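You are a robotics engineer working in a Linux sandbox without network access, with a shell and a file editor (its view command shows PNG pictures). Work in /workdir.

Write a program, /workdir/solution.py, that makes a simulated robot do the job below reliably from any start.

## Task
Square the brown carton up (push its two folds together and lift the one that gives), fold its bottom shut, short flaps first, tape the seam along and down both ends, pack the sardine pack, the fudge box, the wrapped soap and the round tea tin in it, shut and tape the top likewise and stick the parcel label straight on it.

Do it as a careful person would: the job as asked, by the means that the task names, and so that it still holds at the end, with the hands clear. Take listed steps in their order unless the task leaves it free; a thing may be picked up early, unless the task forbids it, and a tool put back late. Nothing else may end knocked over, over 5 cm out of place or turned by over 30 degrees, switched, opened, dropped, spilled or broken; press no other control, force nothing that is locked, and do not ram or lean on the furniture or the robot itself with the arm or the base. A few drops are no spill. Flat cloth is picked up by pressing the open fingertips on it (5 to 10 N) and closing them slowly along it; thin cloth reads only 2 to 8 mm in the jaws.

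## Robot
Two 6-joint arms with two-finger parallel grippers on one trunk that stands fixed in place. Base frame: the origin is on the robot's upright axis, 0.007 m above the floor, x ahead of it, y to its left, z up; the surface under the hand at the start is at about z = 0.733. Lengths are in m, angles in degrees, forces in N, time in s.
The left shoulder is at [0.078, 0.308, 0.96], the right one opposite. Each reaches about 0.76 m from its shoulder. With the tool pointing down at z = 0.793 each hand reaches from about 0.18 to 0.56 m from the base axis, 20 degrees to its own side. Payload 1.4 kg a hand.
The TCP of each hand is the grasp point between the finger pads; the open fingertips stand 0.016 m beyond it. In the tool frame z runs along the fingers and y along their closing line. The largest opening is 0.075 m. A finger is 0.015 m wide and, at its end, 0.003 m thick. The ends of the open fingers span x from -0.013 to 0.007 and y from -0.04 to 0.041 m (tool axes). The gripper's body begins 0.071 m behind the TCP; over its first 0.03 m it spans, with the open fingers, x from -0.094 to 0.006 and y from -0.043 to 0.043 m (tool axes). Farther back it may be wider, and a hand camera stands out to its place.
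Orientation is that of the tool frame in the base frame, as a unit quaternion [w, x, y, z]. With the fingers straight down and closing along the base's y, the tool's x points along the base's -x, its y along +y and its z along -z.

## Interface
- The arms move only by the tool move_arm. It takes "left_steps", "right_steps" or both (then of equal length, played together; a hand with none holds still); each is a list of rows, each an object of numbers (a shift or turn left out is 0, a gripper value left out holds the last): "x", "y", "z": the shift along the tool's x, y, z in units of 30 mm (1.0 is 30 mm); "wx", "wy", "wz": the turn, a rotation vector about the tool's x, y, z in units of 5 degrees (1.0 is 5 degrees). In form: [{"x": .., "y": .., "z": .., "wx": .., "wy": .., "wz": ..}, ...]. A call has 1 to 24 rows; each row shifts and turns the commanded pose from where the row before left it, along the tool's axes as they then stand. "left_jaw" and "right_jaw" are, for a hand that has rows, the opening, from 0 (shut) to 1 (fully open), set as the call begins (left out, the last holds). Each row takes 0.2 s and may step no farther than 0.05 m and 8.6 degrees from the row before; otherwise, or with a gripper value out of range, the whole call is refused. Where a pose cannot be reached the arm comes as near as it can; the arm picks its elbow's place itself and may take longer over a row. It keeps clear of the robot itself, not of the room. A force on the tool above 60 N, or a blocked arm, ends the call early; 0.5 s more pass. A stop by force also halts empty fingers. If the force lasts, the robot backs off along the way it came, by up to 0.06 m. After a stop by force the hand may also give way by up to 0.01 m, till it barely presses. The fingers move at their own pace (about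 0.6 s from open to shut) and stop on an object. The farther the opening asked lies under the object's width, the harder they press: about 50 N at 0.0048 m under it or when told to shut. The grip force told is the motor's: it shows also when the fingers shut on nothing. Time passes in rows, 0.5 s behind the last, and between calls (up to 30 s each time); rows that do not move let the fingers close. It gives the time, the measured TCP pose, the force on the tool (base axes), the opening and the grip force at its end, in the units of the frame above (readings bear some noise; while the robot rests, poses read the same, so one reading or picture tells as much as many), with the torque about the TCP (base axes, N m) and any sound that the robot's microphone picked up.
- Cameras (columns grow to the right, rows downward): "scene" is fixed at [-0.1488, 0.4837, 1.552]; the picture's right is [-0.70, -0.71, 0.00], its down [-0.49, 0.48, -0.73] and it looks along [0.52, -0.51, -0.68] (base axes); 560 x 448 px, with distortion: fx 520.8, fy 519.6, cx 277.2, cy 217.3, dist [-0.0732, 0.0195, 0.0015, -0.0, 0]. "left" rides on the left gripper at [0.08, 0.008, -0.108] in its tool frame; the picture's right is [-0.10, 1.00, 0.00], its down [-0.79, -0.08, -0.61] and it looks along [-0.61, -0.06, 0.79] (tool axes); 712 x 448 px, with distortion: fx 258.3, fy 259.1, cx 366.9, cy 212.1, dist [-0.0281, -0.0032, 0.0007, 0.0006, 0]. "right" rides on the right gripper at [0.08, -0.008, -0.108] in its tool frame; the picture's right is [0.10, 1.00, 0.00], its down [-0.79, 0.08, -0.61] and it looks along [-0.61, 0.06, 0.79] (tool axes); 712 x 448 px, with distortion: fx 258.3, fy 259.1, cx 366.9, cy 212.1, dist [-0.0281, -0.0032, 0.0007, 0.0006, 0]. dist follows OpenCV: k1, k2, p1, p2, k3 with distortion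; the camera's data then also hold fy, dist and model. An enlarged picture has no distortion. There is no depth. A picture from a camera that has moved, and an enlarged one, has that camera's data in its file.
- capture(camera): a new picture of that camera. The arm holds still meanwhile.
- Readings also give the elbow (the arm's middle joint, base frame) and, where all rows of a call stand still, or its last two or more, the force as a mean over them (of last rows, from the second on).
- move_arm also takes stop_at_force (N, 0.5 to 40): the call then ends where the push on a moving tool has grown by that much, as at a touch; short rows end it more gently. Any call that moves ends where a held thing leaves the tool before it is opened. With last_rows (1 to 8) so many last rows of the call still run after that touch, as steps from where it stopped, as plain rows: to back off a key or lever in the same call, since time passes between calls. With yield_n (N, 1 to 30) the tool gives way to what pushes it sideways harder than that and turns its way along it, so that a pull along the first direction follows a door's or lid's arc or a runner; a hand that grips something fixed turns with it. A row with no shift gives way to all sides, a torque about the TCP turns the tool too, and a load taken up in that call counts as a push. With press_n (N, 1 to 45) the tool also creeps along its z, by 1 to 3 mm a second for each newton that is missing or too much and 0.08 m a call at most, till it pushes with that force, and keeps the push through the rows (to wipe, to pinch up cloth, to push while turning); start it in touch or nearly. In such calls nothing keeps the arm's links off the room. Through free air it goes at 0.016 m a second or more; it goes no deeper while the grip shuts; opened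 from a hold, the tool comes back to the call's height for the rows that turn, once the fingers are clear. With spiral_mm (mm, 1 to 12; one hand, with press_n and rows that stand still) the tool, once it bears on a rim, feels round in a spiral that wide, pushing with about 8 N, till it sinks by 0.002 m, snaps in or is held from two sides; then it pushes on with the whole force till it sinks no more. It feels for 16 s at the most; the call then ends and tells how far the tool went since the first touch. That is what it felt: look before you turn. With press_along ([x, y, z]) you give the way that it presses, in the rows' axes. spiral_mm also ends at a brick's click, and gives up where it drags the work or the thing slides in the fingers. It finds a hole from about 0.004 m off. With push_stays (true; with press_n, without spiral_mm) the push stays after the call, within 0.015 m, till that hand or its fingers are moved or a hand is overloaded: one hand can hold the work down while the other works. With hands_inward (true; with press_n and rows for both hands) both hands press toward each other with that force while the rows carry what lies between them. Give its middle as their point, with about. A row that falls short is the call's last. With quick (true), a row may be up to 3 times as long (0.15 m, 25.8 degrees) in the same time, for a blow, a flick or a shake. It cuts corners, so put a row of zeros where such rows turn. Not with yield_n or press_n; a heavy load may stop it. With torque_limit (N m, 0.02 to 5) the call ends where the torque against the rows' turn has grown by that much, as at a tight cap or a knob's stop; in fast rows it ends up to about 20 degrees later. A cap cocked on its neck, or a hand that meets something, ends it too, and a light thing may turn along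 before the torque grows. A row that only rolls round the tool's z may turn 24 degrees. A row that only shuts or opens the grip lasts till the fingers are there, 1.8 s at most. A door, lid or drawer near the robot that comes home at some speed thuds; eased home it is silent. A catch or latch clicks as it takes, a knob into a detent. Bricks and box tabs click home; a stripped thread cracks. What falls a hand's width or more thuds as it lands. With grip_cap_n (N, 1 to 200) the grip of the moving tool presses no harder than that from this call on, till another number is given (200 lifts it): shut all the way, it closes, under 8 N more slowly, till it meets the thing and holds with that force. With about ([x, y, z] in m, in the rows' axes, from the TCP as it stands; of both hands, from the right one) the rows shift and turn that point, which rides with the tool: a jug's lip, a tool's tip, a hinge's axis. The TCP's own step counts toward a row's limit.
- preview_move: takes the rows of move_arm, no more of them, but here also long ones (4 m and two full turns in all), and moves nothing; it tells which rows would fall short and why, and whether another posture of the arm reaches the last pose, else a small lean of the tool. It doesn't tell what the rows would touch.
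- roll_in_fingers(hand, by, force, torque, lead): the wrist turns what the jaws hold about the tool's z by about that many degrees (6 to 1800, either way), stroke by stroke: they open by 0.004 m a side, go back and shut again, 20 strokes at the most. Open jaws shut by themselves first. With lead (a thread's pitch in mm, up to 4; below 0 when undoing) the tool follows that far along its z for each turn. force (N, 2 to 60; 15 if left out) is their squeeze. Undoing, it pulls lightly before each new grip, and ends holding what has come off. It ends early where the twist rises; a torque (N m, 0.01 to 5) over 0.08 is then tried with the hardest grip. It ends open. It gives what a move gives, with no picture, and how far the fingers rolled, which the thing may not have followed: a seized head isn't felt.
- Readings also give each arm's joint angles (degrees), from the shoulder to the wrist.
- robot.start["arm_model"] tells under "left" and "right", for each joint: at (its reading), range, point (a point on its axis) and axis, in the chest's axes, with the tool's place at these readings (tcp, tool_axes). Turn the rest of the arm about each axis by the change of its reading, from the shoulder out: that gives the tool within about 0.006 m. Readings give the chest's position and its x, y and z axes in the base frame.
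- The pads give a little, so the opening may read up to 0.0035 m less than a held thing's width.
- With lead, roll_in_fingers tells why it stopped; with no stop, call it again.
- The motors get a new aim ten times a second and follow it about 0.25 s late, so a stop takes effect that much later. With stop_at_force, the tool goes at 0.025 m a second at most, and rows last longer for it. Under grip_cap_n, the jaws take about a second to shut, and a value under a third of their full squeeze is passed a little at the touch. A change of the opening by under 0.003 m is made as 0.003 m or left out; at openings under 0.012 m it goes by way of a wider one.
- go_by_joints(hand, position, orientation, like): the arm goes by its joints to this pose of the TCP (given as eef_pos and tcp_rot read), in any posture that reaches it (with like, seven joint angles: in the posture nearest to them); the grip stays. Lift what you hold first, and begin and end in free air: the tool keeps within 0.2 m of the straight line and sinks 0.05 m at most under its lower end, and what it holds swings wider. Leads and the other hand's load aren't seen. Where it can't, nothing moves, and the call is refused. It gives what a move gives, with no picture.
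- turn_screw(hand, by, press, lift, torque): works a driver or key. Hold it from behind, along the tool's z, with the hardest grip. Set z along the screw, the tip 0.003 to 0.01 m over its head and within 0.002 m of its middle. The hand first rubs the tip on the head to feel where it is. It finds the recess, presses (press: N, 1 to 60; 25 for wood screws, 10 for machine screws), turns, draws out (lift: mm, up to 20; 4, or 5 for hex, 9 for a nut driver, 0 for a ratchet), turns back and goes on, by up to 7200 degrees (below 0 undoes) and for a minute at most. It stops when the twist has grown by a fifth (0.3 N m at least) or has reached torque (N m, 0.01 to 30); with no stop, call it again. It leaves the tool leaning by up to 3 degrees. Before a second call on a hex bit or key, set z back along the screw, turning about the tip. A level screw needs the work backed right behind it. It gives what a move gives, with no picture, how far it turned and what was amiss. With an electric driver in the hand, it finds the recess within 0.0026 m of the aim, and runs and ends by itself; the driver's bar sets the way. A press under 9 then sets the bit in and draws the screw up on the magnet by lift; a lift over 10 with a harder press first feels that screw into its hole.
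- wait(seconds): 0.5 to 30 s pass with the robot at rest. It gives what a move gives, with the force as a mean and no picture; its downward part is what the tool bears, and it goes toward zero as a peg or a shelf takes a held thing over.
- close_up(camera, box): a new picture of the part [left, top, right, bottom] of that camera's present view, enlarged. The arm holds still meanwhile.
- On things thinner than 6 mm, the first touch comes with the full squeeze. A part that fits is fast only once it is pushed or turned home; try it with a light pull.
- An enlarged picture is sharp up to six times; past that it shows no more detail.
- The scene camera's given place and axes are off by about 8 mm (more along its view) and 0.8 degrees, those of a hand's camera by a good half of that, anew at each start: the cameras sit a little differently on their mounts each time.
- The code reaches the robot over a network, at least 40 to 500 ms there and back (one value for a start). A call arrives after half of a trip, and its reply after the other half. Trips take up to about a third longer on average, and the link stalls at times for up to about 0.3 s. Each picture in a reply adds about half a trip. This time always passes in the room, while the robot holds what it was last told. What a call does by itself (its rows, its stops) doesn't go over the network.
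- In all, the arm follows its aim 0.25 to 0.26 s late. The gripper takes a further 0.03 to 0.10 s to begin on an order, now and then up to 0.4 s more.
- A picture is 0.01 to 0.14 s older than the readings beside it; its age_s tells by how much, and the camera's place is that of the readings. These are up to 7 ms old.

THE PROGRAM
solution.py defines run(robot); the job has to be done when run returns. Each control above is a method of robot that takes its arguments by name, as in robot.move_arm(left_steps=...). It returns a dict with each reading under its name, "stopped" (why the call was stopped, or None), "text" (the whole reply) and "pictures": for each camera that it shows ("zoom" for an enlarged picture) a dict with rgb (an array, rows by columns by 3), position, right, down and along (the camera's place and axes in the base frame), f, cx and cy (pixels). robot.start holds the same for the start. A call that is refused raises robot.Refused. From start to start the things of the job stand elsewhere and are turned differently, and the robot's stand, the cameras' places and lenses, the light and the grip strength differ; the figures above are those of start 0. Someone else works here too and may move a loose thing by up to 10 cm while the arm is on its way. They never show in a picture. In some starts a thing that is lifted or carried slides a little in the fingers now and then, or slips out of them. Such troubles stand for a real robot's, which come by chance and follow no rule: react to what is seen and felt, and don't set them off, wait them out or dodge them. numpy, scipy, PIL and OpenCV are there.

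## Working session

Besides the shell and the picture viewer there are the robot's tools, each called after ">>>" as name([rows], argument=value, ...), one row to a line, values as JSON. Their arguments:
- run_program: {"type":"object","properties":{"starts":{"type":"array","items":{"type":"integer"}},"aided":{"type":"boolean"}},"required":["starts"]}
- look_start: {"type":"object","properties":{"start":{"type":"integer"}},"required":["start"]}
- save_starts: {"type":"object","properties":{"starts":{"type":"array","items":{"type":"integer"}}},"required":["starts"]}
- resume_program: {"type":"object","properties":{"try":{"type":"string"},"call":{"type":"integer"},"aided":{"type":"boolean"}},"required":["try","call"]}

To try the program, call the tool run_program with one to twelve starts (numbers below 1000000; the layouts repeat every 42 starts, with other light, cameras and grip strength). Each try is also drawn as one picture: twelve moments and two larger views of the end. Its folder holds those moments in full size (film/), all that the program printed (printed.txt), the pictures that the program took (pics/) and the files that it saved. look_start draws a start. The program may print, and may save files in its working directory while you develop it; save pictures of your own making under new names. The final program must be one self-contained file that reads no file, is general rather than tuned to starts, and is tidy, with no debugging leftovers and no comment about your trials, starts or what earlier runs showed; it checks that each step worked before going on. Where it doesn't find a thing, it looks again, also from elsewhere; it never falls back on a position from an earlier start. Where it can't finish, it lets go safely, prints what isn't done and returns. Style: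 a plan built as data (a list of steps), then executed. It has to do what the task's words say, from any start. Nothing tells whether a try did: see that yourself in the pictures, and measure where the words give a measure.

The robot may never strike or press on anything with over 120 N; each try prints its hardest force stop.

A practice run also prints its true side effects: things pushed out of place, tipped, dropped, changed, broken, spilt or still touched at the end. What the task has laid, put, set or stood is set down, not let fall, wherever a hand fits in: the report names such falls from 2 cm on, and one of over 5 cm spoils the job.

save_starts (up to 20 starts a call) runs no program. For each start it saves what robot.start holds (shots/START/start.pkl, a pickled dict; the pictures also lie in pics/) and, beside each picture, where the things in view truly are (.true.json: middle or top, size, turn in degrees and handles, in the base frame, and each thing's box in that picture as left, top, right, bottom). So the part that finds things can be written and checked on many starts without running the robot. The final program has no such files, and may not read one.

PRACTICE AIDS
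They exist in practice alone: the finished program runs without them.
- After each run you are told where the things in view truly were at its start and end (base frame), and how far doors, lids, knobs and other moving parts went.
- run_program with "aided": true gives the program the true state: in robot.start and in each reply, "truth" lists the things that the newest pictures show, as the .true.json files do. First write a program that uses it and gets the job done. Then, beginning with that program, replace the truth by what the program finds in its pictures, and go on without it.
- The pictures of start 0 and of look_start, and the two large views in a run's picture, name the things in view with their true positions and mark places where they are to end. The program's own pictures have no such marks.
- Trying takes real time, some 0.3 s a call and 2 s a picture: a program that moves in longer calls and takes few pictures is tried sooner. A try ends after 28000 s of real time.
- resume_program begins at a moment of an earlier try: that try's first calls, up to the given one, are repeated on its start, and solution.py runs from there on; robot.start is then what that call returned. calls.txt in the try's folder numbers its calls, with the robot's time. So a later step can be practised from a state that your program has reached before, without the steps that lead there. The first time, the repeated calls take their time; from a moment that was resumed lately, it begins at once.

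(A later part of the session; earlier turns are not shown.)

```bash
cd /workdir && ls && wc -l p/*.py && ls runs | tail -20
```

```text
L.sh
build.py
ck
ckbak
dev_solution.py
dry.py
e1.py
g.sh
l.sh
mk.sh
ov.py
p
pic.py
pics
runs
s.py
sh.py
shots
snap
solution.py
src
start0
sub.py
t
tile.py
top.py
v
   142 p/arms.py
   237 p/closer.py
   416 p/former.py
   119 p/geometry.py
   130 p/gunner.py
   183 p/handler.py
    86 p/harness.py
   127 p/job.py
   128 p/labeller.py
   126 p/models.py
   188 p/mover.py
    97 p/packer.py
   207 p/planner.py
   242 p/rig.py
   250 p/sight.py
   142 p/survey.py
   141 p/taper.py
    19 p/trace_dev.py
   100 p/turner.py
  3080 total
109_start37
109_start38
109_start39
109_start40
109_start41
110_start23
110_start30
110_start4
111_start23
111_start27
111_start30
111_start4
112_start23
113_start23
114_start23
115_start23
116_start23
117_start30
118_start23
119_start30
```

```bash
cd /workdir && cat p/job.py && cat p/former.py
```

```text
from labeller import *

# ---------------------------------------------------------------- the plan

# A step also counts as failed if things lie so oddly that a reckoning has no answer.
MISHAPS = Failed, ArithmeticError, LookupError, TypeError, ValueError


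class Job(Labeller):
    """Carries out the steps, and gets over mishaps."""

    def carefully(self, action, *arguments):
        """Do something that may fail without ending the job."""
        try:
            action(*arguments)
        except MISHAPS as failure:
            print(f"  And {failure}.")
            log("  AND" if isinstance(failure, Failed) else "CRASH", failure)  #D

    def set_down(self):
        """If the hands carry the carton, lower it onto the table."""
        carriers = [side for side in SIDES if self.load[side].weight and not self.load[side].name]
        if carriers:
            landed = resting(self.carton, self.table)
            down, self.things["carton"] = landed.pose @ inv(self.carton.pose), landed
            self.load.update({side: Load() for side in carriers})
            self.move({side: down @ self.hand(side) for side in carriers}, 0.04, push=self.push)

    def draw_back(self, side):
        """Let go of all but what the hand is meant to carry, and raise it a little."""
        load = self.load[side] = self.load[side]._replace(point=TIP)
        if load.name in SQUEEZE and self.opening(side) < 0.012:
            fallen = stances(load.name, self.table)[0]._replace(form=load.thing.form)
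            self.things[load.name] = fallen._replace(pose=ground(self.hand(side) @ load.thing.pose, 0) @ fallen.pose)
            self.load[side] = Load()
        self.ease(side)
        if not load.name and 0.001 < self.opening(side) < 0.07:
            self.grip(side, max(0.04, self.opening(side) + 0.015))
        self.move({side: self.drawn_back(side, self.hand(side), 0.05)}, 0.08)

    def recover(self):
        """After a mishap: free both hands, take them away, and see how the carton stands and where a fallen gun lies."""
        self.carefully(self.wait, 2)
        fallen = self.load["right"].weight and self.load["right"].name in ("tape gun", None) and self.opening("right") < 0.012
        self.carefully(self.set_down)
        for side in sorted(SIDES, key=lambda side: not self.load[side].name):
            self.carefully(self.draw_back, side)
        if self.home:
            for side in SIDES + SIDES[:1]:
                self.carefully(self.step_back, side)
            self.carefully(self.find_carton)
        if fallen:
            self.carefully(self.find_gun)

    def put_away(self, side):
        """Set down what the hand still holds."""
        load = self.load[side]
        if load.name == "tape gun":
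            self.return_gun(0)
        elif load.name == "label":
            self.lay_label(0)
        elif load.name:
            self.check_held(side)
            load = self.load[side]
            good = load.thing._replace(pose=ground(self.hand(side), self.table) @ load.grip @ load.thing.pose)
            self.put(side, self.setting_down(load.name, good))
        self.step_back(side)

    def carry_out(self, plan):
        """Gives the steps that could not be done."""
        n, failures = 0, [0] * len(plan)
        n = peek("start") or 0  #D
        while n < len(plan) and max(failures) < TRIES:
            step = plan[n]
            try:
                self.review()
                for side in SIDES:
                    if self.load[side].name in GOODS:
                        self.put_away(side)
                step.action(self, failures[n], *step.arguments)
                self.wariness *= not failures[n]
                n += 1
                if peek("checkpoint", self, n, step.action.__name__): return []  #D
            except MISHAPS as failure:
                print(f"Could not {step.what}: {failure}.")
                if peek("failed", self, n, step.action.__name__, failure): return []  #D
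                failures[n] += 1
                self.recover()
                n -= step.back * (failures[n] < TRIES)
        for side in SIDES if self.home else ():
            self.carefully(self.put_away, side)
        return plan[n:]


# A step is passed over if its result holds already. When it fails, the work goes on so many steps further back.
Step = namedtuple("Step", "what action arguments back", defaults=((), 0))
TRIES = 6

PLAN = [
    Step("find the things", Job.calibrate),
    Step("lay the flat carton handy", Job.lay_handy),
    Step("open the carton and stand it up", Job.open_up, back=1),
    Step("square the carton", Job.square, back=1),
    Step("crease the short bottom flaps", Job.crease_short, ["bottom"]),
    Step("fold the short bottom flaps", Job.fold_short, ["bottom"], back=1),
    Step("fold the long bottom flaps", Job.fold_long, ["bottom"], back=1),
    Step("set the carton handy for taping", Job.set_for_taping, ["bottom"], back=1),
    Step("tape the bottom", Job.tape, ["bottom"], back=1),
    Step("put the tape gun back", Job.return_gun),
    Step("turn the carton over", Job.turn_over),
    *[Step(f"pack the {name}", Job.pack, [name]) for name in GOODS],
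    Step("set the carton handy for folding", Job.set_handy),
    Step("crease the short top flaps", Job.crease_short, ["top"], back=1),
    Step("fold the short top flaps", Job.fold_short, ["top"], back=2),
    Step("fold the long top flaps", Job.fold_long, ["top"], back=3),
    Step("set the carton handy for taping", Job.set_for_taping, ["top"], back=1),
    Step("tape the top", Job.tape, ["top"], back=1),
    Step("put the tape gun back", Job.return_gun),
    Step("take the label", Job.take_label),
    Step("lay the label on the carton", Job.lay_label, back=1),
    Step("press the label down", Job.press_label),
]


def run(robot):
    left = Job(robot).carry_out(PLAN)
    print("Not done: " + "; ".join(step.what for step in left) + "." if left else "The parcel is packed, taped and labelled.")
from mover import *

# ---------------------------------------------------------------- forming the carton

# The corners of the shut fingers' tip, and the ways in which the fingers' edges run from them.
TIP_CORNERS, FINGER_EDGES = grid((0.0075, -0.0075), (-0.003, 0.003), [0]), grid((0, -1), (-0.29, 0.29), [-1])
PINCH, LOOSE, ASTRIDE, CARTON_WEIGHT = 0.05, 0.018, 0.046, 1.4

# The corner's angle in the flat carton, when the newly opened one is let go, and from where it springs back to square.
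FLAT, SPRUNG, OVERBENT = 2, 60, 135.5

# Where both arms reach all round the flat carton: x, y and the heading of its length.
OPENING_SPOT = np.array([0.43, -0.24, 80])

# The flat carton's half sizes, and its middle in its level frame.
SLAB, SLAB_MIDDLE = np.array([0.206, 0.1355, 0.004]), pose(-0.085 * X)

# The same for the standing carton, whose best heading depends on the work.
WORK_SPOT, FOLDING, TAPING = np.array([0.41, -0.2]), 116, 128


def sheared(carton, corner, share=0.5):
    """The carton with another corner angle; it stays in place this share of the way from its front wall to its back wall."""
    other = bent(carton, {"corner": corner})
    shift = carton_plates(carton)["back"].pose[:3, 3] - carton_plates(other)["back"].pose[:3, 3]
    return other._replace(pose=pose(share * shift) @ other.pose)


def tipped(carton):
    """The lying carton, with its bottom end raised."""
    edge = apply(carton.pose, [0, -(WIDTH + CARD) / 2, HEIGHT / 2 + FLAP])
    return carton._replace(pose=pose(edge, rot(carton.pose[:3, 0], 25)) @ pose(-edge) @ carton.pose)


def astride(corner):
    """The opening of jaws astride a fold with this angle."""
    return ASTRIDE * np.interp(corner, (55, 90, 105), (0.62, 1, 1.2))


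def overhung(slabs):
    """What it costs that the flat carton, with its middle at these poses, would catch under the robot's trunk as it opens."""
    rim = grid(np.linspace(-1, 1, 21), (-1, 1), [0], [0]) * [*SLAB, 0]
    near = distance(carry(slabs, rim) * [1, 1, 0] + TRUNK[0].pose[:3, 3], TRUNK[0]).min(-1)
    return np.maximum(0, 0.03 - near) / 0.008


def slant(turns, outward):
    """By how many degrees the shut fingers' foremost edge leans outward from upright."""
    edges = turns @ FINGER_EDGES.T
    return np.degrees(np.arctan2(outward @ edges, Z @ edges)).min(-1)


def tip_on(point, turns, *normals):
    """Tool poses whose shut fingertips touch, at the point, the faces with these normals."""
    return tip_at(point + sum((np.abs(n @ turns) @ [0.008, 0.003, 0])[..., None] * n for n in normals), turns)


class Former(Mover):
    """Opens the flat carton, stands it up and squares it."""

    def fold_push(self, side, carton, angles, other=None, but=()):
        """The way of a hand's shut tips at its fold, from above the table through these corner angles.

        Only a push on the very crease opens the carton, so the tips are so turned that, stood on the table, their foremost corner is level with it."""
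        G = ground(carton.pose, self.table)
        out = SIGN[side] * G[:3, 0]
        creases = [[-0.12, 0, CARD] - rot(Y, a) @ X * (0.17 if a < 80 else 0.145) if side == "right" else [0.12, 0, CARD] for a in (FLAT, *angles)]
        skew, tilt, roll = grid(range(-70, 71, 10), range(20, 57, 4), range(0, 360, 15)).T
        turns = rot(Z, heading(-out) + skew) @ rot(Y, 180 - tilt) @ rot(Z, roll)
        ends = TIP_CORNERS @ np.swapaxes(turns, 1, 2)
        behind, heights = (v - v.min(1, keepdims=True) for v in (ends @ out, ends[..., 2]))
        miss = np.where(behind < 0.001, np.abs(heights - creases[0][2]), 0).max(1)
        prefer = (miss / 0.001) ** 2 + (skew / 60) ** 2 + ((tilt - 38) / 20) ** 2 + np.maximum(0, 1 - slant(turns, out) / 8) ** 2
        n, along = grid(np.flatnonzero(prefer < 2.5), (0, -0.018, 0.018, -0.033, 0.033)).T
        turns, ends, behind, prefer = (v[n.astype(int)] for v in (turns, ends, behind, prefer))
        poses = [tip_at(apply(G, crease + along[:, None] * Y) - ends[np.arange(len(n)), behind.argmin(1)], turns) for crease in creases[1:]]
        poses = [pose(0.02 * out + 0.04 * Z) @ poses[0], pose(0.008 * out) @ poses[0]] + poses
        stages = [Stage(P, 0, self.solids("carton", *but), moved(pose(-0.012 * out), shape("carton", bent(carton, {"corner": a}))), other=other)
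                  for P, a in zip(poses, [angles[0], angles[0], *angles])]
        Q = self.arms[side].inverse(poses[2])[0]
        stages.append(Stage(pose(0.02 * Z) @ self.arms[side].forward(Q + self.give(side, Q, -30 * out)), 0, ()))
        return self.choose(side, stages, prefer + (along / 0.04) ** 2)

    def fold_pushes(self, carton, angles, but=()):
        left = self.fold_push("left", carton, angles, None, but)
        return [left, self.fold_push("right", carton, angles, self.arms["left"].inverse(left.poses[2])[0], but)]

    def straddle(self, carton, angles, other=None, but=()):
        """The way of the right hand onto the raised fold and through these corner angles, with a fingertip on each wall beside it."""
        G, stages = ground(carton.pose, self.table), []
        apart = ANY_TURN[:, :, 1] * np.sign(ANY_TURN[:, 2, 1:2])
        inward, up = (ASTRIDE * apart @ G[:3, ::2]).T
        upper = np.outer(inward, X) + 0.008 * np.abs(ANY_TURN[:, :, 0] @ G[:3, :3]) * [-1, 0, 1]
        for a in angles:
            plates = carton_plates(bent(carton, {"corner": a}))
            top = apply(inv(G), corners([plates["back"]]))
            poses = tip_at(apply(G, [top[:, 0].min(), 0, top[:, 2].max()] + upper) - astride(a) / 2 * apart, ANY_TURN)
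            stages.append(Stage(poses, astride(a), self.solids("carton", *but), moved(G @ pose([0.008, 0, -0.004]) @ inv(G), plates.values()), other=other))
        stages.insert(0, stages[0]._replace(poses=pose(0.025 * Z - 0.035 * G[:3, 0]) @ stages[0].poses, opening=ASTRIDE))
        return self.choose("right", stages, (np.maximum(0, 0.032 - upper[:, 0]) / 0.008) ** 2 + (np.maximum(0, 0.028 - up) / 0.008) ** 2)

    def feel_table(self, choices):
        """Ease the tips onto the table under their second poses. Gives their poses, raised or lowered so that those just touch it."""
        goals = {c.side: tip_on(np.r_[apply(c.poses[1], TIP)[:2], self.table], c.poses[1][:3, :3], Z) for c in choices}
        self.creep({side: pose(0.012 * Z) @ goal for side, goal in goals.items()}, tries=1, speed=0.07)
        self.move(goals, GENTLY, push={side: -4 * Z for side in goals})
        log("   table felt", [(mm(self.lag(side)), self.effort(side).round()) for side in goals])  #D
        if min(self.lag(side)[2] for side in goals) < -0.009:
            raise Failed("a fingertip met something above the table")
        return {c.side: pose((self.point(c.side)[2] + 0.001 - apply(c.poses[1], TIP)[2]) * Z) @ c.poses for c in choices}

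    def opening_cost(self, carton):
        """How hard the flat carton is to open and take where it lies, were the goods out of the way."""
        left, right = self.fold_pushes(carton, (FLAT, 25, 60, 88), GOODS)
        holding = self.straddle(carton, (25, 60, 100), but=GOODS)
        standing = self.stand_plan(bent(carton, {"corner": 94}), self.arms["right"].inverse(holding.poses[-1])[0], but=GOODS, most=2)[1]
        return max(overhung(ground(carton.pose, 0) @ SLAB_MIDDLE), *(choice.cost for choice in (left, right, holding, standing)))

    def nudge_plan(self, carton, trouble, blocked):
        """The push on an edge that brings the flat carton nearest to where it is easily opened, if any does; but not along the blocked ways."""
        G = ground(carton.pose, self.table) @ SLAB_MIDDLE
        edge, along, aside, length = grid((0, 90, 180, 270), np.linspace(-0.88, 0.88, 7), (-11, 0, 11), (0.03, 0.06, 0.095)).T
        normals = rot(Z, edge) @ X
        points, ways = (normals + along[:, None] * np.cross(Z, normals)) * SLAB * [1, 1, 0], -rot(Z, edge + aside) @ X
        lever = np.cross(points, ways)[:, 2]
        twist = np.c_[ways, np.outer(lever / 0.12 ** 2, Z)] * (length / (1 + (lever / 0.12) ** 2))[:, None]
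        places = [G @ nudge(share * twist) for share in (0, 0.25, 0.5, 0.75, 1)]
        fixed, hands = self.solids("carton", *GOODS), [Solid(pose([0.245 * s, 0, 0.045]), (0.03, 0.02, 0.02)) for s in (1, -1)]

        def badness(P):
            yaw = np.degrees(np.arctan2(P[:, 1, 0], P[:, 0, 0]))
            return (((np.c_[P[:, :2, 3], yaw] - OPENING_SPOT) / [0.07, 0.12, 16]) ** 2).sum(1) + self.crowding(P, hands, fixed, 0.03, 9) / 5 + overhung(P)

        def squeeze(P):
            return self.crowding(P, [Solid(pose(0.01 * Z), SLAB)], self.solids("carton"), 0.015, 0.06)

        loss = badness(places[-1]) - badness(G[None]) + np.maximum(0, np.max([squeeze(P) for P in places[2::2]], 0) - 0.7 * squeeze(G[None])) + 3 * length
        loss += sum(99 * (ways @ G[:3, :3].T @ way > 0.7) for way in blocked)

        def plan(n):
            out, choices = G[:3, :3] @ normals[n], []
            poses = [tip_on(apply(P[n], points[n] + 0.002 * Z), ANY_TURN, out, Z) for P in places]
< truncated lines 270-322 >
...ng = force * (math.cos(math.radians(corner)) * span - math.sin(math.radians(corner)) * Z)
        self.move(goals, speed, rest, push={"left": -max(along @ span, 0) * span - min(2, 0.4 * force) * Z, "right": along}, **options)
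        self.things["carton"] = bent(self.carton, {"corner": corner})

    def leave_fold(self, span):
        """Draw the left tip out from under its fold."""
        self.move({"left": pose([0.012 * span + 0.001 * Z, 0.028 * span + 0.006 * Z, 0.028 * span + 0.05 * Z]) @ self.hand("left")}, 0.05)

    def seat_tips(self, choices):
        """Stand the right tip on the table, and push the carton up to it with the left one. Gives the hands' ways from there, and the way between them."""
        ways = self.feel_table(choices)
        span = unit((self.point("left") - self.point("right")) * [1, 1, 0])
        ways["right"] = pose((self.point("right") - apply(ways["right"][2], TIP)) * [1, 1, 0]) @ ways["right"]
        self.move({"right": ways["right"][2]}, GENTLY, 2, push={"right": -3 * Z})
        stop = ((apply(ways["right"][2], TIP) - apply(choices[1].poses[2], TIP)) @ span - 0.006) * span
        self.move({"left": pose(0.012 * Z) @ ways["left"][1]}, 0.06)
        self.creep({"left": pose(0.0015 * Z) @ ways["left"][1]}, 0.0015, speed=0.04)
        self.creep({"left": pose(stop + 0.001 * Z) @ ways["left"][2]}, 0.002, 3, 3, {"left": np.cross(Z, span)}, speed=GENTLY)
        ways["left"] = pose((self.point("left") - apply(ways["left"][2], TIP)) * [1, 1, 0]) @ ways["left"]
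        self.move({"left": ways["left"][2]}, GENTLY, 2, push={"left": -3 * Z - 2 * span})
        return ways, span

    def break_open(self, carton, attempt):
        """Push the carton's folds together, lift the right one till the creases yield, and let it sink back as far as it will."""
        angles = (FLAT, 12, 25, 40, 60, 75, 88, 100)
        choices = self.fold_pushes(carton, angles)
        log("   folds", why(*choices))  #D
        self.come_to(choices, most=2 * FAIR)
        self.check_still(carton, 0.006)
        ways, span = self.seat_tips(choices)

        def goals(n):
            return {side: way[n] for side, way in ways.items()}

        most = 17 + 3 * (attempt % 4)
        forces = np.interp(angles, (FLAT, 12, 25, 40, 75, 90), (0.7 * most, most, 0.5 * most + 8, 0.5 * most + 3.5, 5, 1.5))
        self.push_folds(goals(2), span, 0.3 * most, 20, GENTLY, 3)
        for n, force in enumerate(forces, 2):
            corner = angles[n - 2]
            self.push_folds(goals(n), span, force, max(0.82 * corner, corner - 5), 0.07 if n > 2 else GENTLY, 3 * (n == 2))
            apart = np.linalg.norm(self.point("left") - self.point("right")) + 0.0007 * np.linalg.norm(self.effort("right")) - 0.008
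            peek("truth", (n, force, mm(apart), [(mm(apply(inv(ground(carton.pose, self.table)), self.point(k))), self.effort(k).round()) for k in SIDES]))  #D
            if apart > 0.406 if corner > 35 else apart < abs(0.24 + 0.17 * np.exp(1j * math.radians(corner))) - 0.014:
                break
        else:
            self.wait(8)
        self.push_folds(goals(n), span, 1.5, corner, rest=2)
        away = pose([0.03 * Z - 0.02 * span, 0.09 * Z - 0.03 * span]) @ ways["right"][2]
        self.move({"right": np.r_[pose(-0.02 * Z) @ ways["right"][n:3:-1], away]}, 0.07)
        self.leave_fold(span)
        self.step_back("right")
        if angle(self.watch(*[bent(carton, {"corner": a}) for a in (25, 42, 4)]), "corner") < 14:
            raise Failed("the carton did not open")

    def raise_walls(self, carton):
        """Lift the fold that has given till the walls stand upright, if the hands can get at it. The right hand stays on it, and holds the carton down."""
        corner = angle(carton, "corner")
        angles = [corner] + [a for a in (40, 58, 75, 90) if a > corner + 5] + [103, 95]
        left = self.fold_push("left", carton, (corner, 95))
        right = self.straddle(carton, angles, self.arms["left"].inverse(left.poses[2])[0])
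        log("   astride", why(left, right))  #D
        if max(left.cost, right.cost) > 2 * FAIR:
            return False
        self.come_to([left, right], (0, ASTRIDE))
        self.check_still(carton, 0.008)
        span, anchor = ground(carton.pose, 0)[:3, 0], pose(0.001 * Z) @ self.feel_table([left])["left"][2]
        self.creep({"left": anchor, "right": right.poses[1]}, 0.004, 2, 3, {"left": [X, Y]}, speed=0.04)
        for corner, goal in zip(angles, right.poses[1:]):
            self.push_folds({"left": anchor, "right": goal}, span, 2.5 + 1.5 * (corner == 95), min(corner, 85), jaws={"right": astride(corner)})
            self.shoot("scene") if corner > 70 else None  #D
            peek("truth", (corner, [(mm(self.lag(k)), self.effort(k).round()) for k in SIDES])) if corner > 70 else None  #D
            if corner > 100:
                self.wait(5)
        self.leave_fold(span)
        self.step_back("left")
        if not 70 < angle(self.watch(*[bent(self.carton, {"corner": a}) for a in (94, 60, 30)], free=["left"]), "corner") < 115:
            raise Failed("the walls did not stay upright")
        return True

    def pinch_for(self, side, hinge, cartons, others=(), alone=False, slip_out=False):
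        """The best way for a hand to pinch a flap and take the carton through these states.

        Alone, it must hold the carton over its middle, or that swings down. It may leave by slipping out backwards, with the jaws just loose."""
        lean, flip, off, skew = grid(range(-70, 71, 10), (0, 180), np.linspace(-1, 1, 7), (0, -12, -24) if alone else [0]).T
        plates = [carton_plates(carton) for carton in cartons]
        flaps = [P.pop(hinge) for P in plates]
        at, turns = np.outer(off * (flaps[0].half[0] - (0.02 if slip_out else 0.035)), X) + (FLAP / 2 - 0.018) * Z, rot(Y, 180 + lean) @ rot(Z, flip)
        entry, held, out = pose(at, rot(X, skew) @ turns), pose(at, turns), pose(0.055 * Z - 0.015 * turns[:, :, 2])
        solids, rests = self.solids("carton"), [list(P.values()) for P in plates]
        stages = [Stage(flaps[0].pose @ out @ entry, PINCH, solids + rests[0] + flaps[:1]), Stage(flaps[0].pose @ entry, PINCH, solids, rests[0])]
        stages += [Stage(flap.pose @ held, CARD, solids, rest) for flap, rest in zip(flaps[1:], rests[1:])]
        leaving = (held @ pose(-0.075 * Z), LOOSE) if slip_out else (out @ held, PINCH)
        stages.append(Stage(flaps[-1].pose @ leaving[0], leaving[1], solids + rests[-1] + flaps[-1:] * slip_out))
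        stages[:len(others)] = [stage._replace(other=q) for stage, q in zip(stages, others)]
        lever = at[:, 0] - apply(inv(flaps[-1].pose), sheared(cartons[-1], 90).pose[:3, 3])[0]
        return self.choose(side, stages, 0.5 * off ** 2 + (lean / 80) ** 2 + (skew / 30) ** 2 + alone * (lever / 0.07) ** 4)

    def work_spots(self, cartons, yaw=FOLDING, step=0.02, yaws=None, but=()):
        """Moves for the standing carton in these states, and what each costs for lack of room and of reach. The first leaves it in place."""
        B = sheared(cartons[0], 90).pose
        steps = np.r_[[[*(B[:2, 3] - WORK_SPOT), heading(B[:3, 0])]], grid(*[np.arange(-4, 5) * step] * 2, yaws or yaw + np.arange(-3, 4) * 200 * step)]
        places = pose(np.c_[WORK_SPOT + steps[:, :2], np.zeros(len(steps))], rot(Z, wrap(steps[:, 2] - steps[0, 2], 180))) @ pose(-B[:3, 3] * [1, 1, 0])
        unhandy = ((steps[:, :2] / 0.045) ** 2).sum(1) + np.minimum((wrap(steps[:, 2] - yaw, 180) / 6) ** 2, 4)
        return places, np.max([self.crowding(places, shape("carton", c), self.solids("carton", *but), 0.045, 0.03) for c in cartons], 0) + unhandy * min(1, 0.02 / step) ** 2

    def pinch(self, carton, choices):
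        self.come_to(choices, (PINCH, PINCH))
        self.check_still(carton)
        self.creep({c.side: c.poses[1] for c in choices}, 0.004, 2, 5)
        for c in choices:
            if not 0.0012 < self.grip(c.side, 0) < 0.0065:
                raise Failed("the jaws missed the flap")

    def take_through(self, cartons, choices, numbers):
        """Take the pinched carton through those of its states."""
        for n in numbers:
            self.things["carton"], landing = cartons[n], n == len(cartons) - 1
            for c in choices:
                middle = apply(inv(c.poses[n + 1]), sheared(cartons[n], 90).pose[:3, 3]) if len(choices) == 1 else TIP
                self.load[c.side] = Load(weight=0 if landing else CARTON_WEIGHT / len(choices), middle=middle)
            self.move({c.side: c.poses[n + 1] for c in choices}, 0.035 if landing else 0.1)
            self.shoot("scene")  #D
            peek("truth", (mm(cartons[n].pose[:3, 3] - self.table * Z), cartons[n].form[0], [(mm(self.opening(c.side)), mm(self.lag(c.side))) for c in choices]))  #D
            if min(self.opening(c.side) for c in choices) < 0.001:
                raise Failed("the flap slipped out of the jaws")

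    def let_go(self, choices):
        for c in choices:
            self.grip(c.side, PINCH)
        self.move({c.side: c.poses[-1] for c in choices})
        self.step_back(*[c.side for c in choices])

    def stand_plan(self, carton, holder=None, attempt=0, but=(), most=60):
        """How a hand can take the open carton by a bottom flap and stand it where there is room: its states, and the hand's way.

        If the right arm holds it at first, with the joints given, that falls to the left hand."""
        corner = angle(carton, "corner")
        first, slack = (tipped(carton), min(corner, SPRUNG)) if lying(carton) else (resting(carton, self.table + 0.03), corner)
        standing = resting(carton._replace(pose=carton.pose @ turn(X, 90 * lying(carton))), self.table)
        places, cost = self.work_spots([sheared(standing, slack, 1)], FOLDING, 0.04, range(58, 150, 15), but)
        sides, others = (SIDES, ()) if holder is None else (["left"], [holder] * 2)

        def plan(n):
            way = [resting(carton._replace(pose=P), self.table + 0.05) for P in blend(first.pose, places[n] @ standing.pose, np.array([0.3, 0.65, 1]))]
            way = [sheared(c, slack + share * (corner - slack), 1) for c, share in zip([first, *way], (0.45, 0.3, 0.15, 0))]
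            cartons = [carton, *way, resting(way[-1], self.table)]
            choice = cheapest(self.pinch_for(side, (wall, "bottom"), cartons, others, True) for side in sides for wall in LONG[:2 - lying(carton)])
            return choice.cost + sum(self.crowding(pose()[None], shape("carton", c), self.solids("carton", *but), 0.02, 1)[0] for c in way[1:3]), (cartons, choice)

        return cheapest_of(cost + np.random.default_rng(attempt).uniform(0, 0.7, len(cost)), plan, most)[1]

    def stand(self, carton, attempt, held=False):
        """Stand the carton on its top flaps where there is room. If it is held, the right hand lets go once the left one has it."""
        cartons, choice = self.stand_plan(carton, self.joints("right") if held else None, attempt)
        log("   stand", why(choice), mm(cartons[-1].pose[:2, 3]), heading(cartons[-1].pose[:3, 0]))  #D
        if held:
            self.pinch(carton, [choice])
            self.ease("right")
            self.move({"right": pose(0.04 * Z - 0.04 * carton.pose[:3, 0]) @ self.hand("right")}, jaws={"right": ASTRIDE + 0.012})
        self.make_way(choice, [solid for c in cartons for solid in shape("carton", c)])
        if not held:
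            self.pinch(carton, [choice])
        self.take_through(cartons, [choice], range(1, 6))
        self.let_go([choice])
        return self.watch(*[sheared(self.carton, angle(self.carton, "corner") + more, 1) for more in (0, -10, 25)])

    def open_up(self, attempt):
        """Open the flat carton, and stand it up."""
        if lying(self.watch()):
            if angle(self.carton, "corner") < 14:
                self.break_open(self.carton, attempt)
            held = self.raise_walls(self.carton)
            self.stand(self.carton, attempt, held)

    def shear_to(self, corner, carton, holds):
        """Work the hands, which hold walls of the carton in this state, till it shows that corner. Gives the corner that it shows."""
        aim, planned = angle(carton, "corner"), carton_plates(carton)
        for left in range(4)[::-1]:
            seen = angle(self.watch(carton, free=()), "corner")
            if abs(seen - corner) < 1 or not left:
                return seen
            aim += np.clip(corner - seen, -6, 6)
            wanted = carton_plates(sheared(carton, aim))
            self.move({side: wanted[wall].pose @ inv(planned[wall].pose) @ hand for side, wall, hand in holds}, GENTLY)

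    def square_plan(self, carton, attempt):
        """How both hands can lean the walls over and set the carton down square where there is room: its states, the walls that they hold, and their ways."""
        states = [sheared(carton, a) for a in (90, OVERBENT + 2, 92)]
        places, cost = self.work_spots(states[:2])

        def plan(n):
            cartons = [carton, carton] + [c._replace(pose=places[n] @ c.pose) for c in states + states[:1]]
            cartons[1:-1], found = [resting(c, self.table + 0.015) for c in cartons[1:-1]], []
            for first in LONG:
                left = self.pinch_for("left", (first, "bottom"), cartons)
                for second in sorted(set(WALLS) - {first}) if left.cost < DOABLE else ["left"]:
                    right = self.pinch_for("right", (second, "bottom"), cartons, self.arms["left"].inverse(left.poses)[0])
                    found.append((left.cost + right.cost + 1.5 * (second in SHORT), (cartons, (first, second), [left, right])))
            return cheapest(found)

        return cheapest_of(cost + np.random.default_rng(attempt).uniform(0, 0.5, len(cost)), plan, 4)[1]

    def square(self, attempt):
        """With a flap in each hand, lean the walls the other way till the creases yield, and set the carton down square."""
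        carton = self.watch()
        cost = self.work_spots([carton])[1]
        if abs(angle(carton, "corner") - 90) < 2 and cost[0] < cost.min() + 2:
            return
        cartons, walls, choices = self.square_plan(carton, attempt)
        if max(c.cost for c in choices) > 2 * FAIR:
            carton = self.stand(carton, attempt)
            cartons, walls, choices = self.square_plan(carton, attempt)
        log("   true", walls, why(*choices), mm(cartons[-1].pose[:2, 3]), heading(cartons[-1].pose[:3, 0]))  #D
        self.pinch(carton, choices)
        self.take_through(cartons, choices, (1, 2, 3))
        self.shear_to(OVERBENT, cartons[3], [(c.side, wall, c.poses[4]) for c, wall in zip(choices, walls)])
        self.wait(30)
        self.take_through(cartons, choices, (4, 5))
        self.shear_to(92, cartons[5], [(c.side, wall, c.poses[6]) for c, wall in zip(choices, walls)])
        self.let_go(choices)
        if abs(angle(self.watch(), "corner") - 90.5) > 3 + 0.7 * attempt:
            raise Failed("the carton did not stay square")
```

```bash
cd /workdir && sed -n 138,198p p/former.py
```

```text
        loss += sum(99 * (ways @ G[:3, :3].T @ way > 0.7) for way in blocked)

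        def plan(n):
            out, choices = G[:3, :3] @ normals[n], []
            poses = [tip_on(apply(P[n], points[n] + 0.002 * Z), ANY_TURN, out, Z) for P in places]
            poses = [pose(0.014 * out + 0.045 * Z) @ poses[0], pose(0.012 * out) @ poses[0]] + poses
            for side in SIDES:
                J = self.arms[side].jacobian(self.arms[side].inverse(poses[4])[0], TIP)
                sinking = (J[:, 2] * (-out @ J) / STIFFNESS).sum(1) / (J[:, 2] ** 2 / STIFFNESS).sum(1)
                prefer = np.maximum(0, sinking) ** 2 + np.minimum(0, slant(ANY_TURN, out) / 25) ** 2 + 2 + 2 * ANY_TURN[:, 2, 2]
                choices.append(self.choose(side, [Stage(P, 0, self.solids("carton")) for P in poses], prefer))
            choice = cheapest(choices)
            after = carton._replace(pose=places[-1][n] @ inv(G) @ carton.pose)
            return (choice.cost + min(self.opening_cost(after), 6)) / 3 if choice.cost < FAIR else 99, (choice, out, after)

        cost, made = cheapest_of(loss, plan, 60)
        log("   nudge", badness(G[None]), cost, made[0].side, made[0].cost, mm(made[2].pose[:2, 3]), heading(made[2].pose[:3, 0]))  #D
        return made if cost < min(trouble, 6) / 3 + 0.5 * (trouble > FAIR) else None

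    def lay_handy(self, attempt):
        """Push the flat carton by its edges to where both hands can get at it, and move the goods that are in the way."""
        if not lying(self.carton):
            return
        standing = resting(bent(self.carton, {"corner": 90})._replace(pose=self.carton.pose @ turn(X, 90)), self.table)
        places, cost = self.work_spots([standing], but=GOODS)
        work = Solid(places[cost.argmin()] @ standing.pose, (LENGTH / 2 + 0.065, WIDTH / 2 + 0.04, 0.3))
        self.make_room(work, Solid(ground(self.carton.pose, self.table) @ SLAB_MIDDLE, (0.3, 0.1, 0.3)))
        blocked = []
        for pushes in range(9 * (angle(self.carton, "corner") < 14)):
            trouble = self.opening_cost(self.watch())
            log("   opening cost", trouble)  #D
            plan = pushes < 8 and trouble > (1.8 if pushes else 2.5) and self.nudge_plan(self.carton, trouble, blocked)
            if not plan:
                break
            choice, out, after = plan
            self.make_way(choice)
            self.come_to([choice])
            way = self.feel_table([choice])[choice.side]
            for goal in way[1:]:
                self.creep({choice.side: goal}, 0.002, 2, 5, {choice.side: [out, np.cross(Z, out)]}, speed=0.05)
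                log("     push", mm(self.point(choice.side)[2] - self.table), mm(self.lag(choice.side)), self.effort(choice.side).round())  #D
                if np.linalg.norm(self.effort(choice.side)) > 9 or np.linalg.norm(self.lag(choice.side)) > 0.023:
                    blocked.append(-out)
                    break
            else:
                blocked = []
            self.move({choice.side: pose(0.01 * out + 0.05 * Z) @ self.hand(choice.side)})
            self.things["carton"] = after
            self.step_back(choice.side)
        G, hand = ground(self.carton.pose, self.table), np.vstack(hand_parts(0))
        low = carry(inv(G) @ self.fold_push("left", self.carton, (FLAT, 88), but=GOODS).poses[1], hand)
        low = low[low[:, 2] - hand[:, 3] < 0.06]
        if self.fold_push("left", self.carton, (FLAT, 88)).cost > 2:
            self.make_room(Solid(G @ pose((low.min(0) + low.max(0)) / 2), np.ptp(low, axis=0) / 2 + [0.04, 0.04, 0.3]), work)

    def push_folds(self, goals, span, force, corner, speed=0.07, rest=0, **options):
        """Move the hands on, while the right one pushes along its wall and the left one holds against that."""
        along = force * (math.cos(math.radians(corner)) * span - math.sin(math.radians(corner)) * Z)
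        self.move(goals, speed, rest, push={"left": -max(along @ span, 0) * span - min(2, 0.4 * force) * Z, "right": along}, **options)
        self.things["carton"] = bent(self.carton, {"corner": corner})
```

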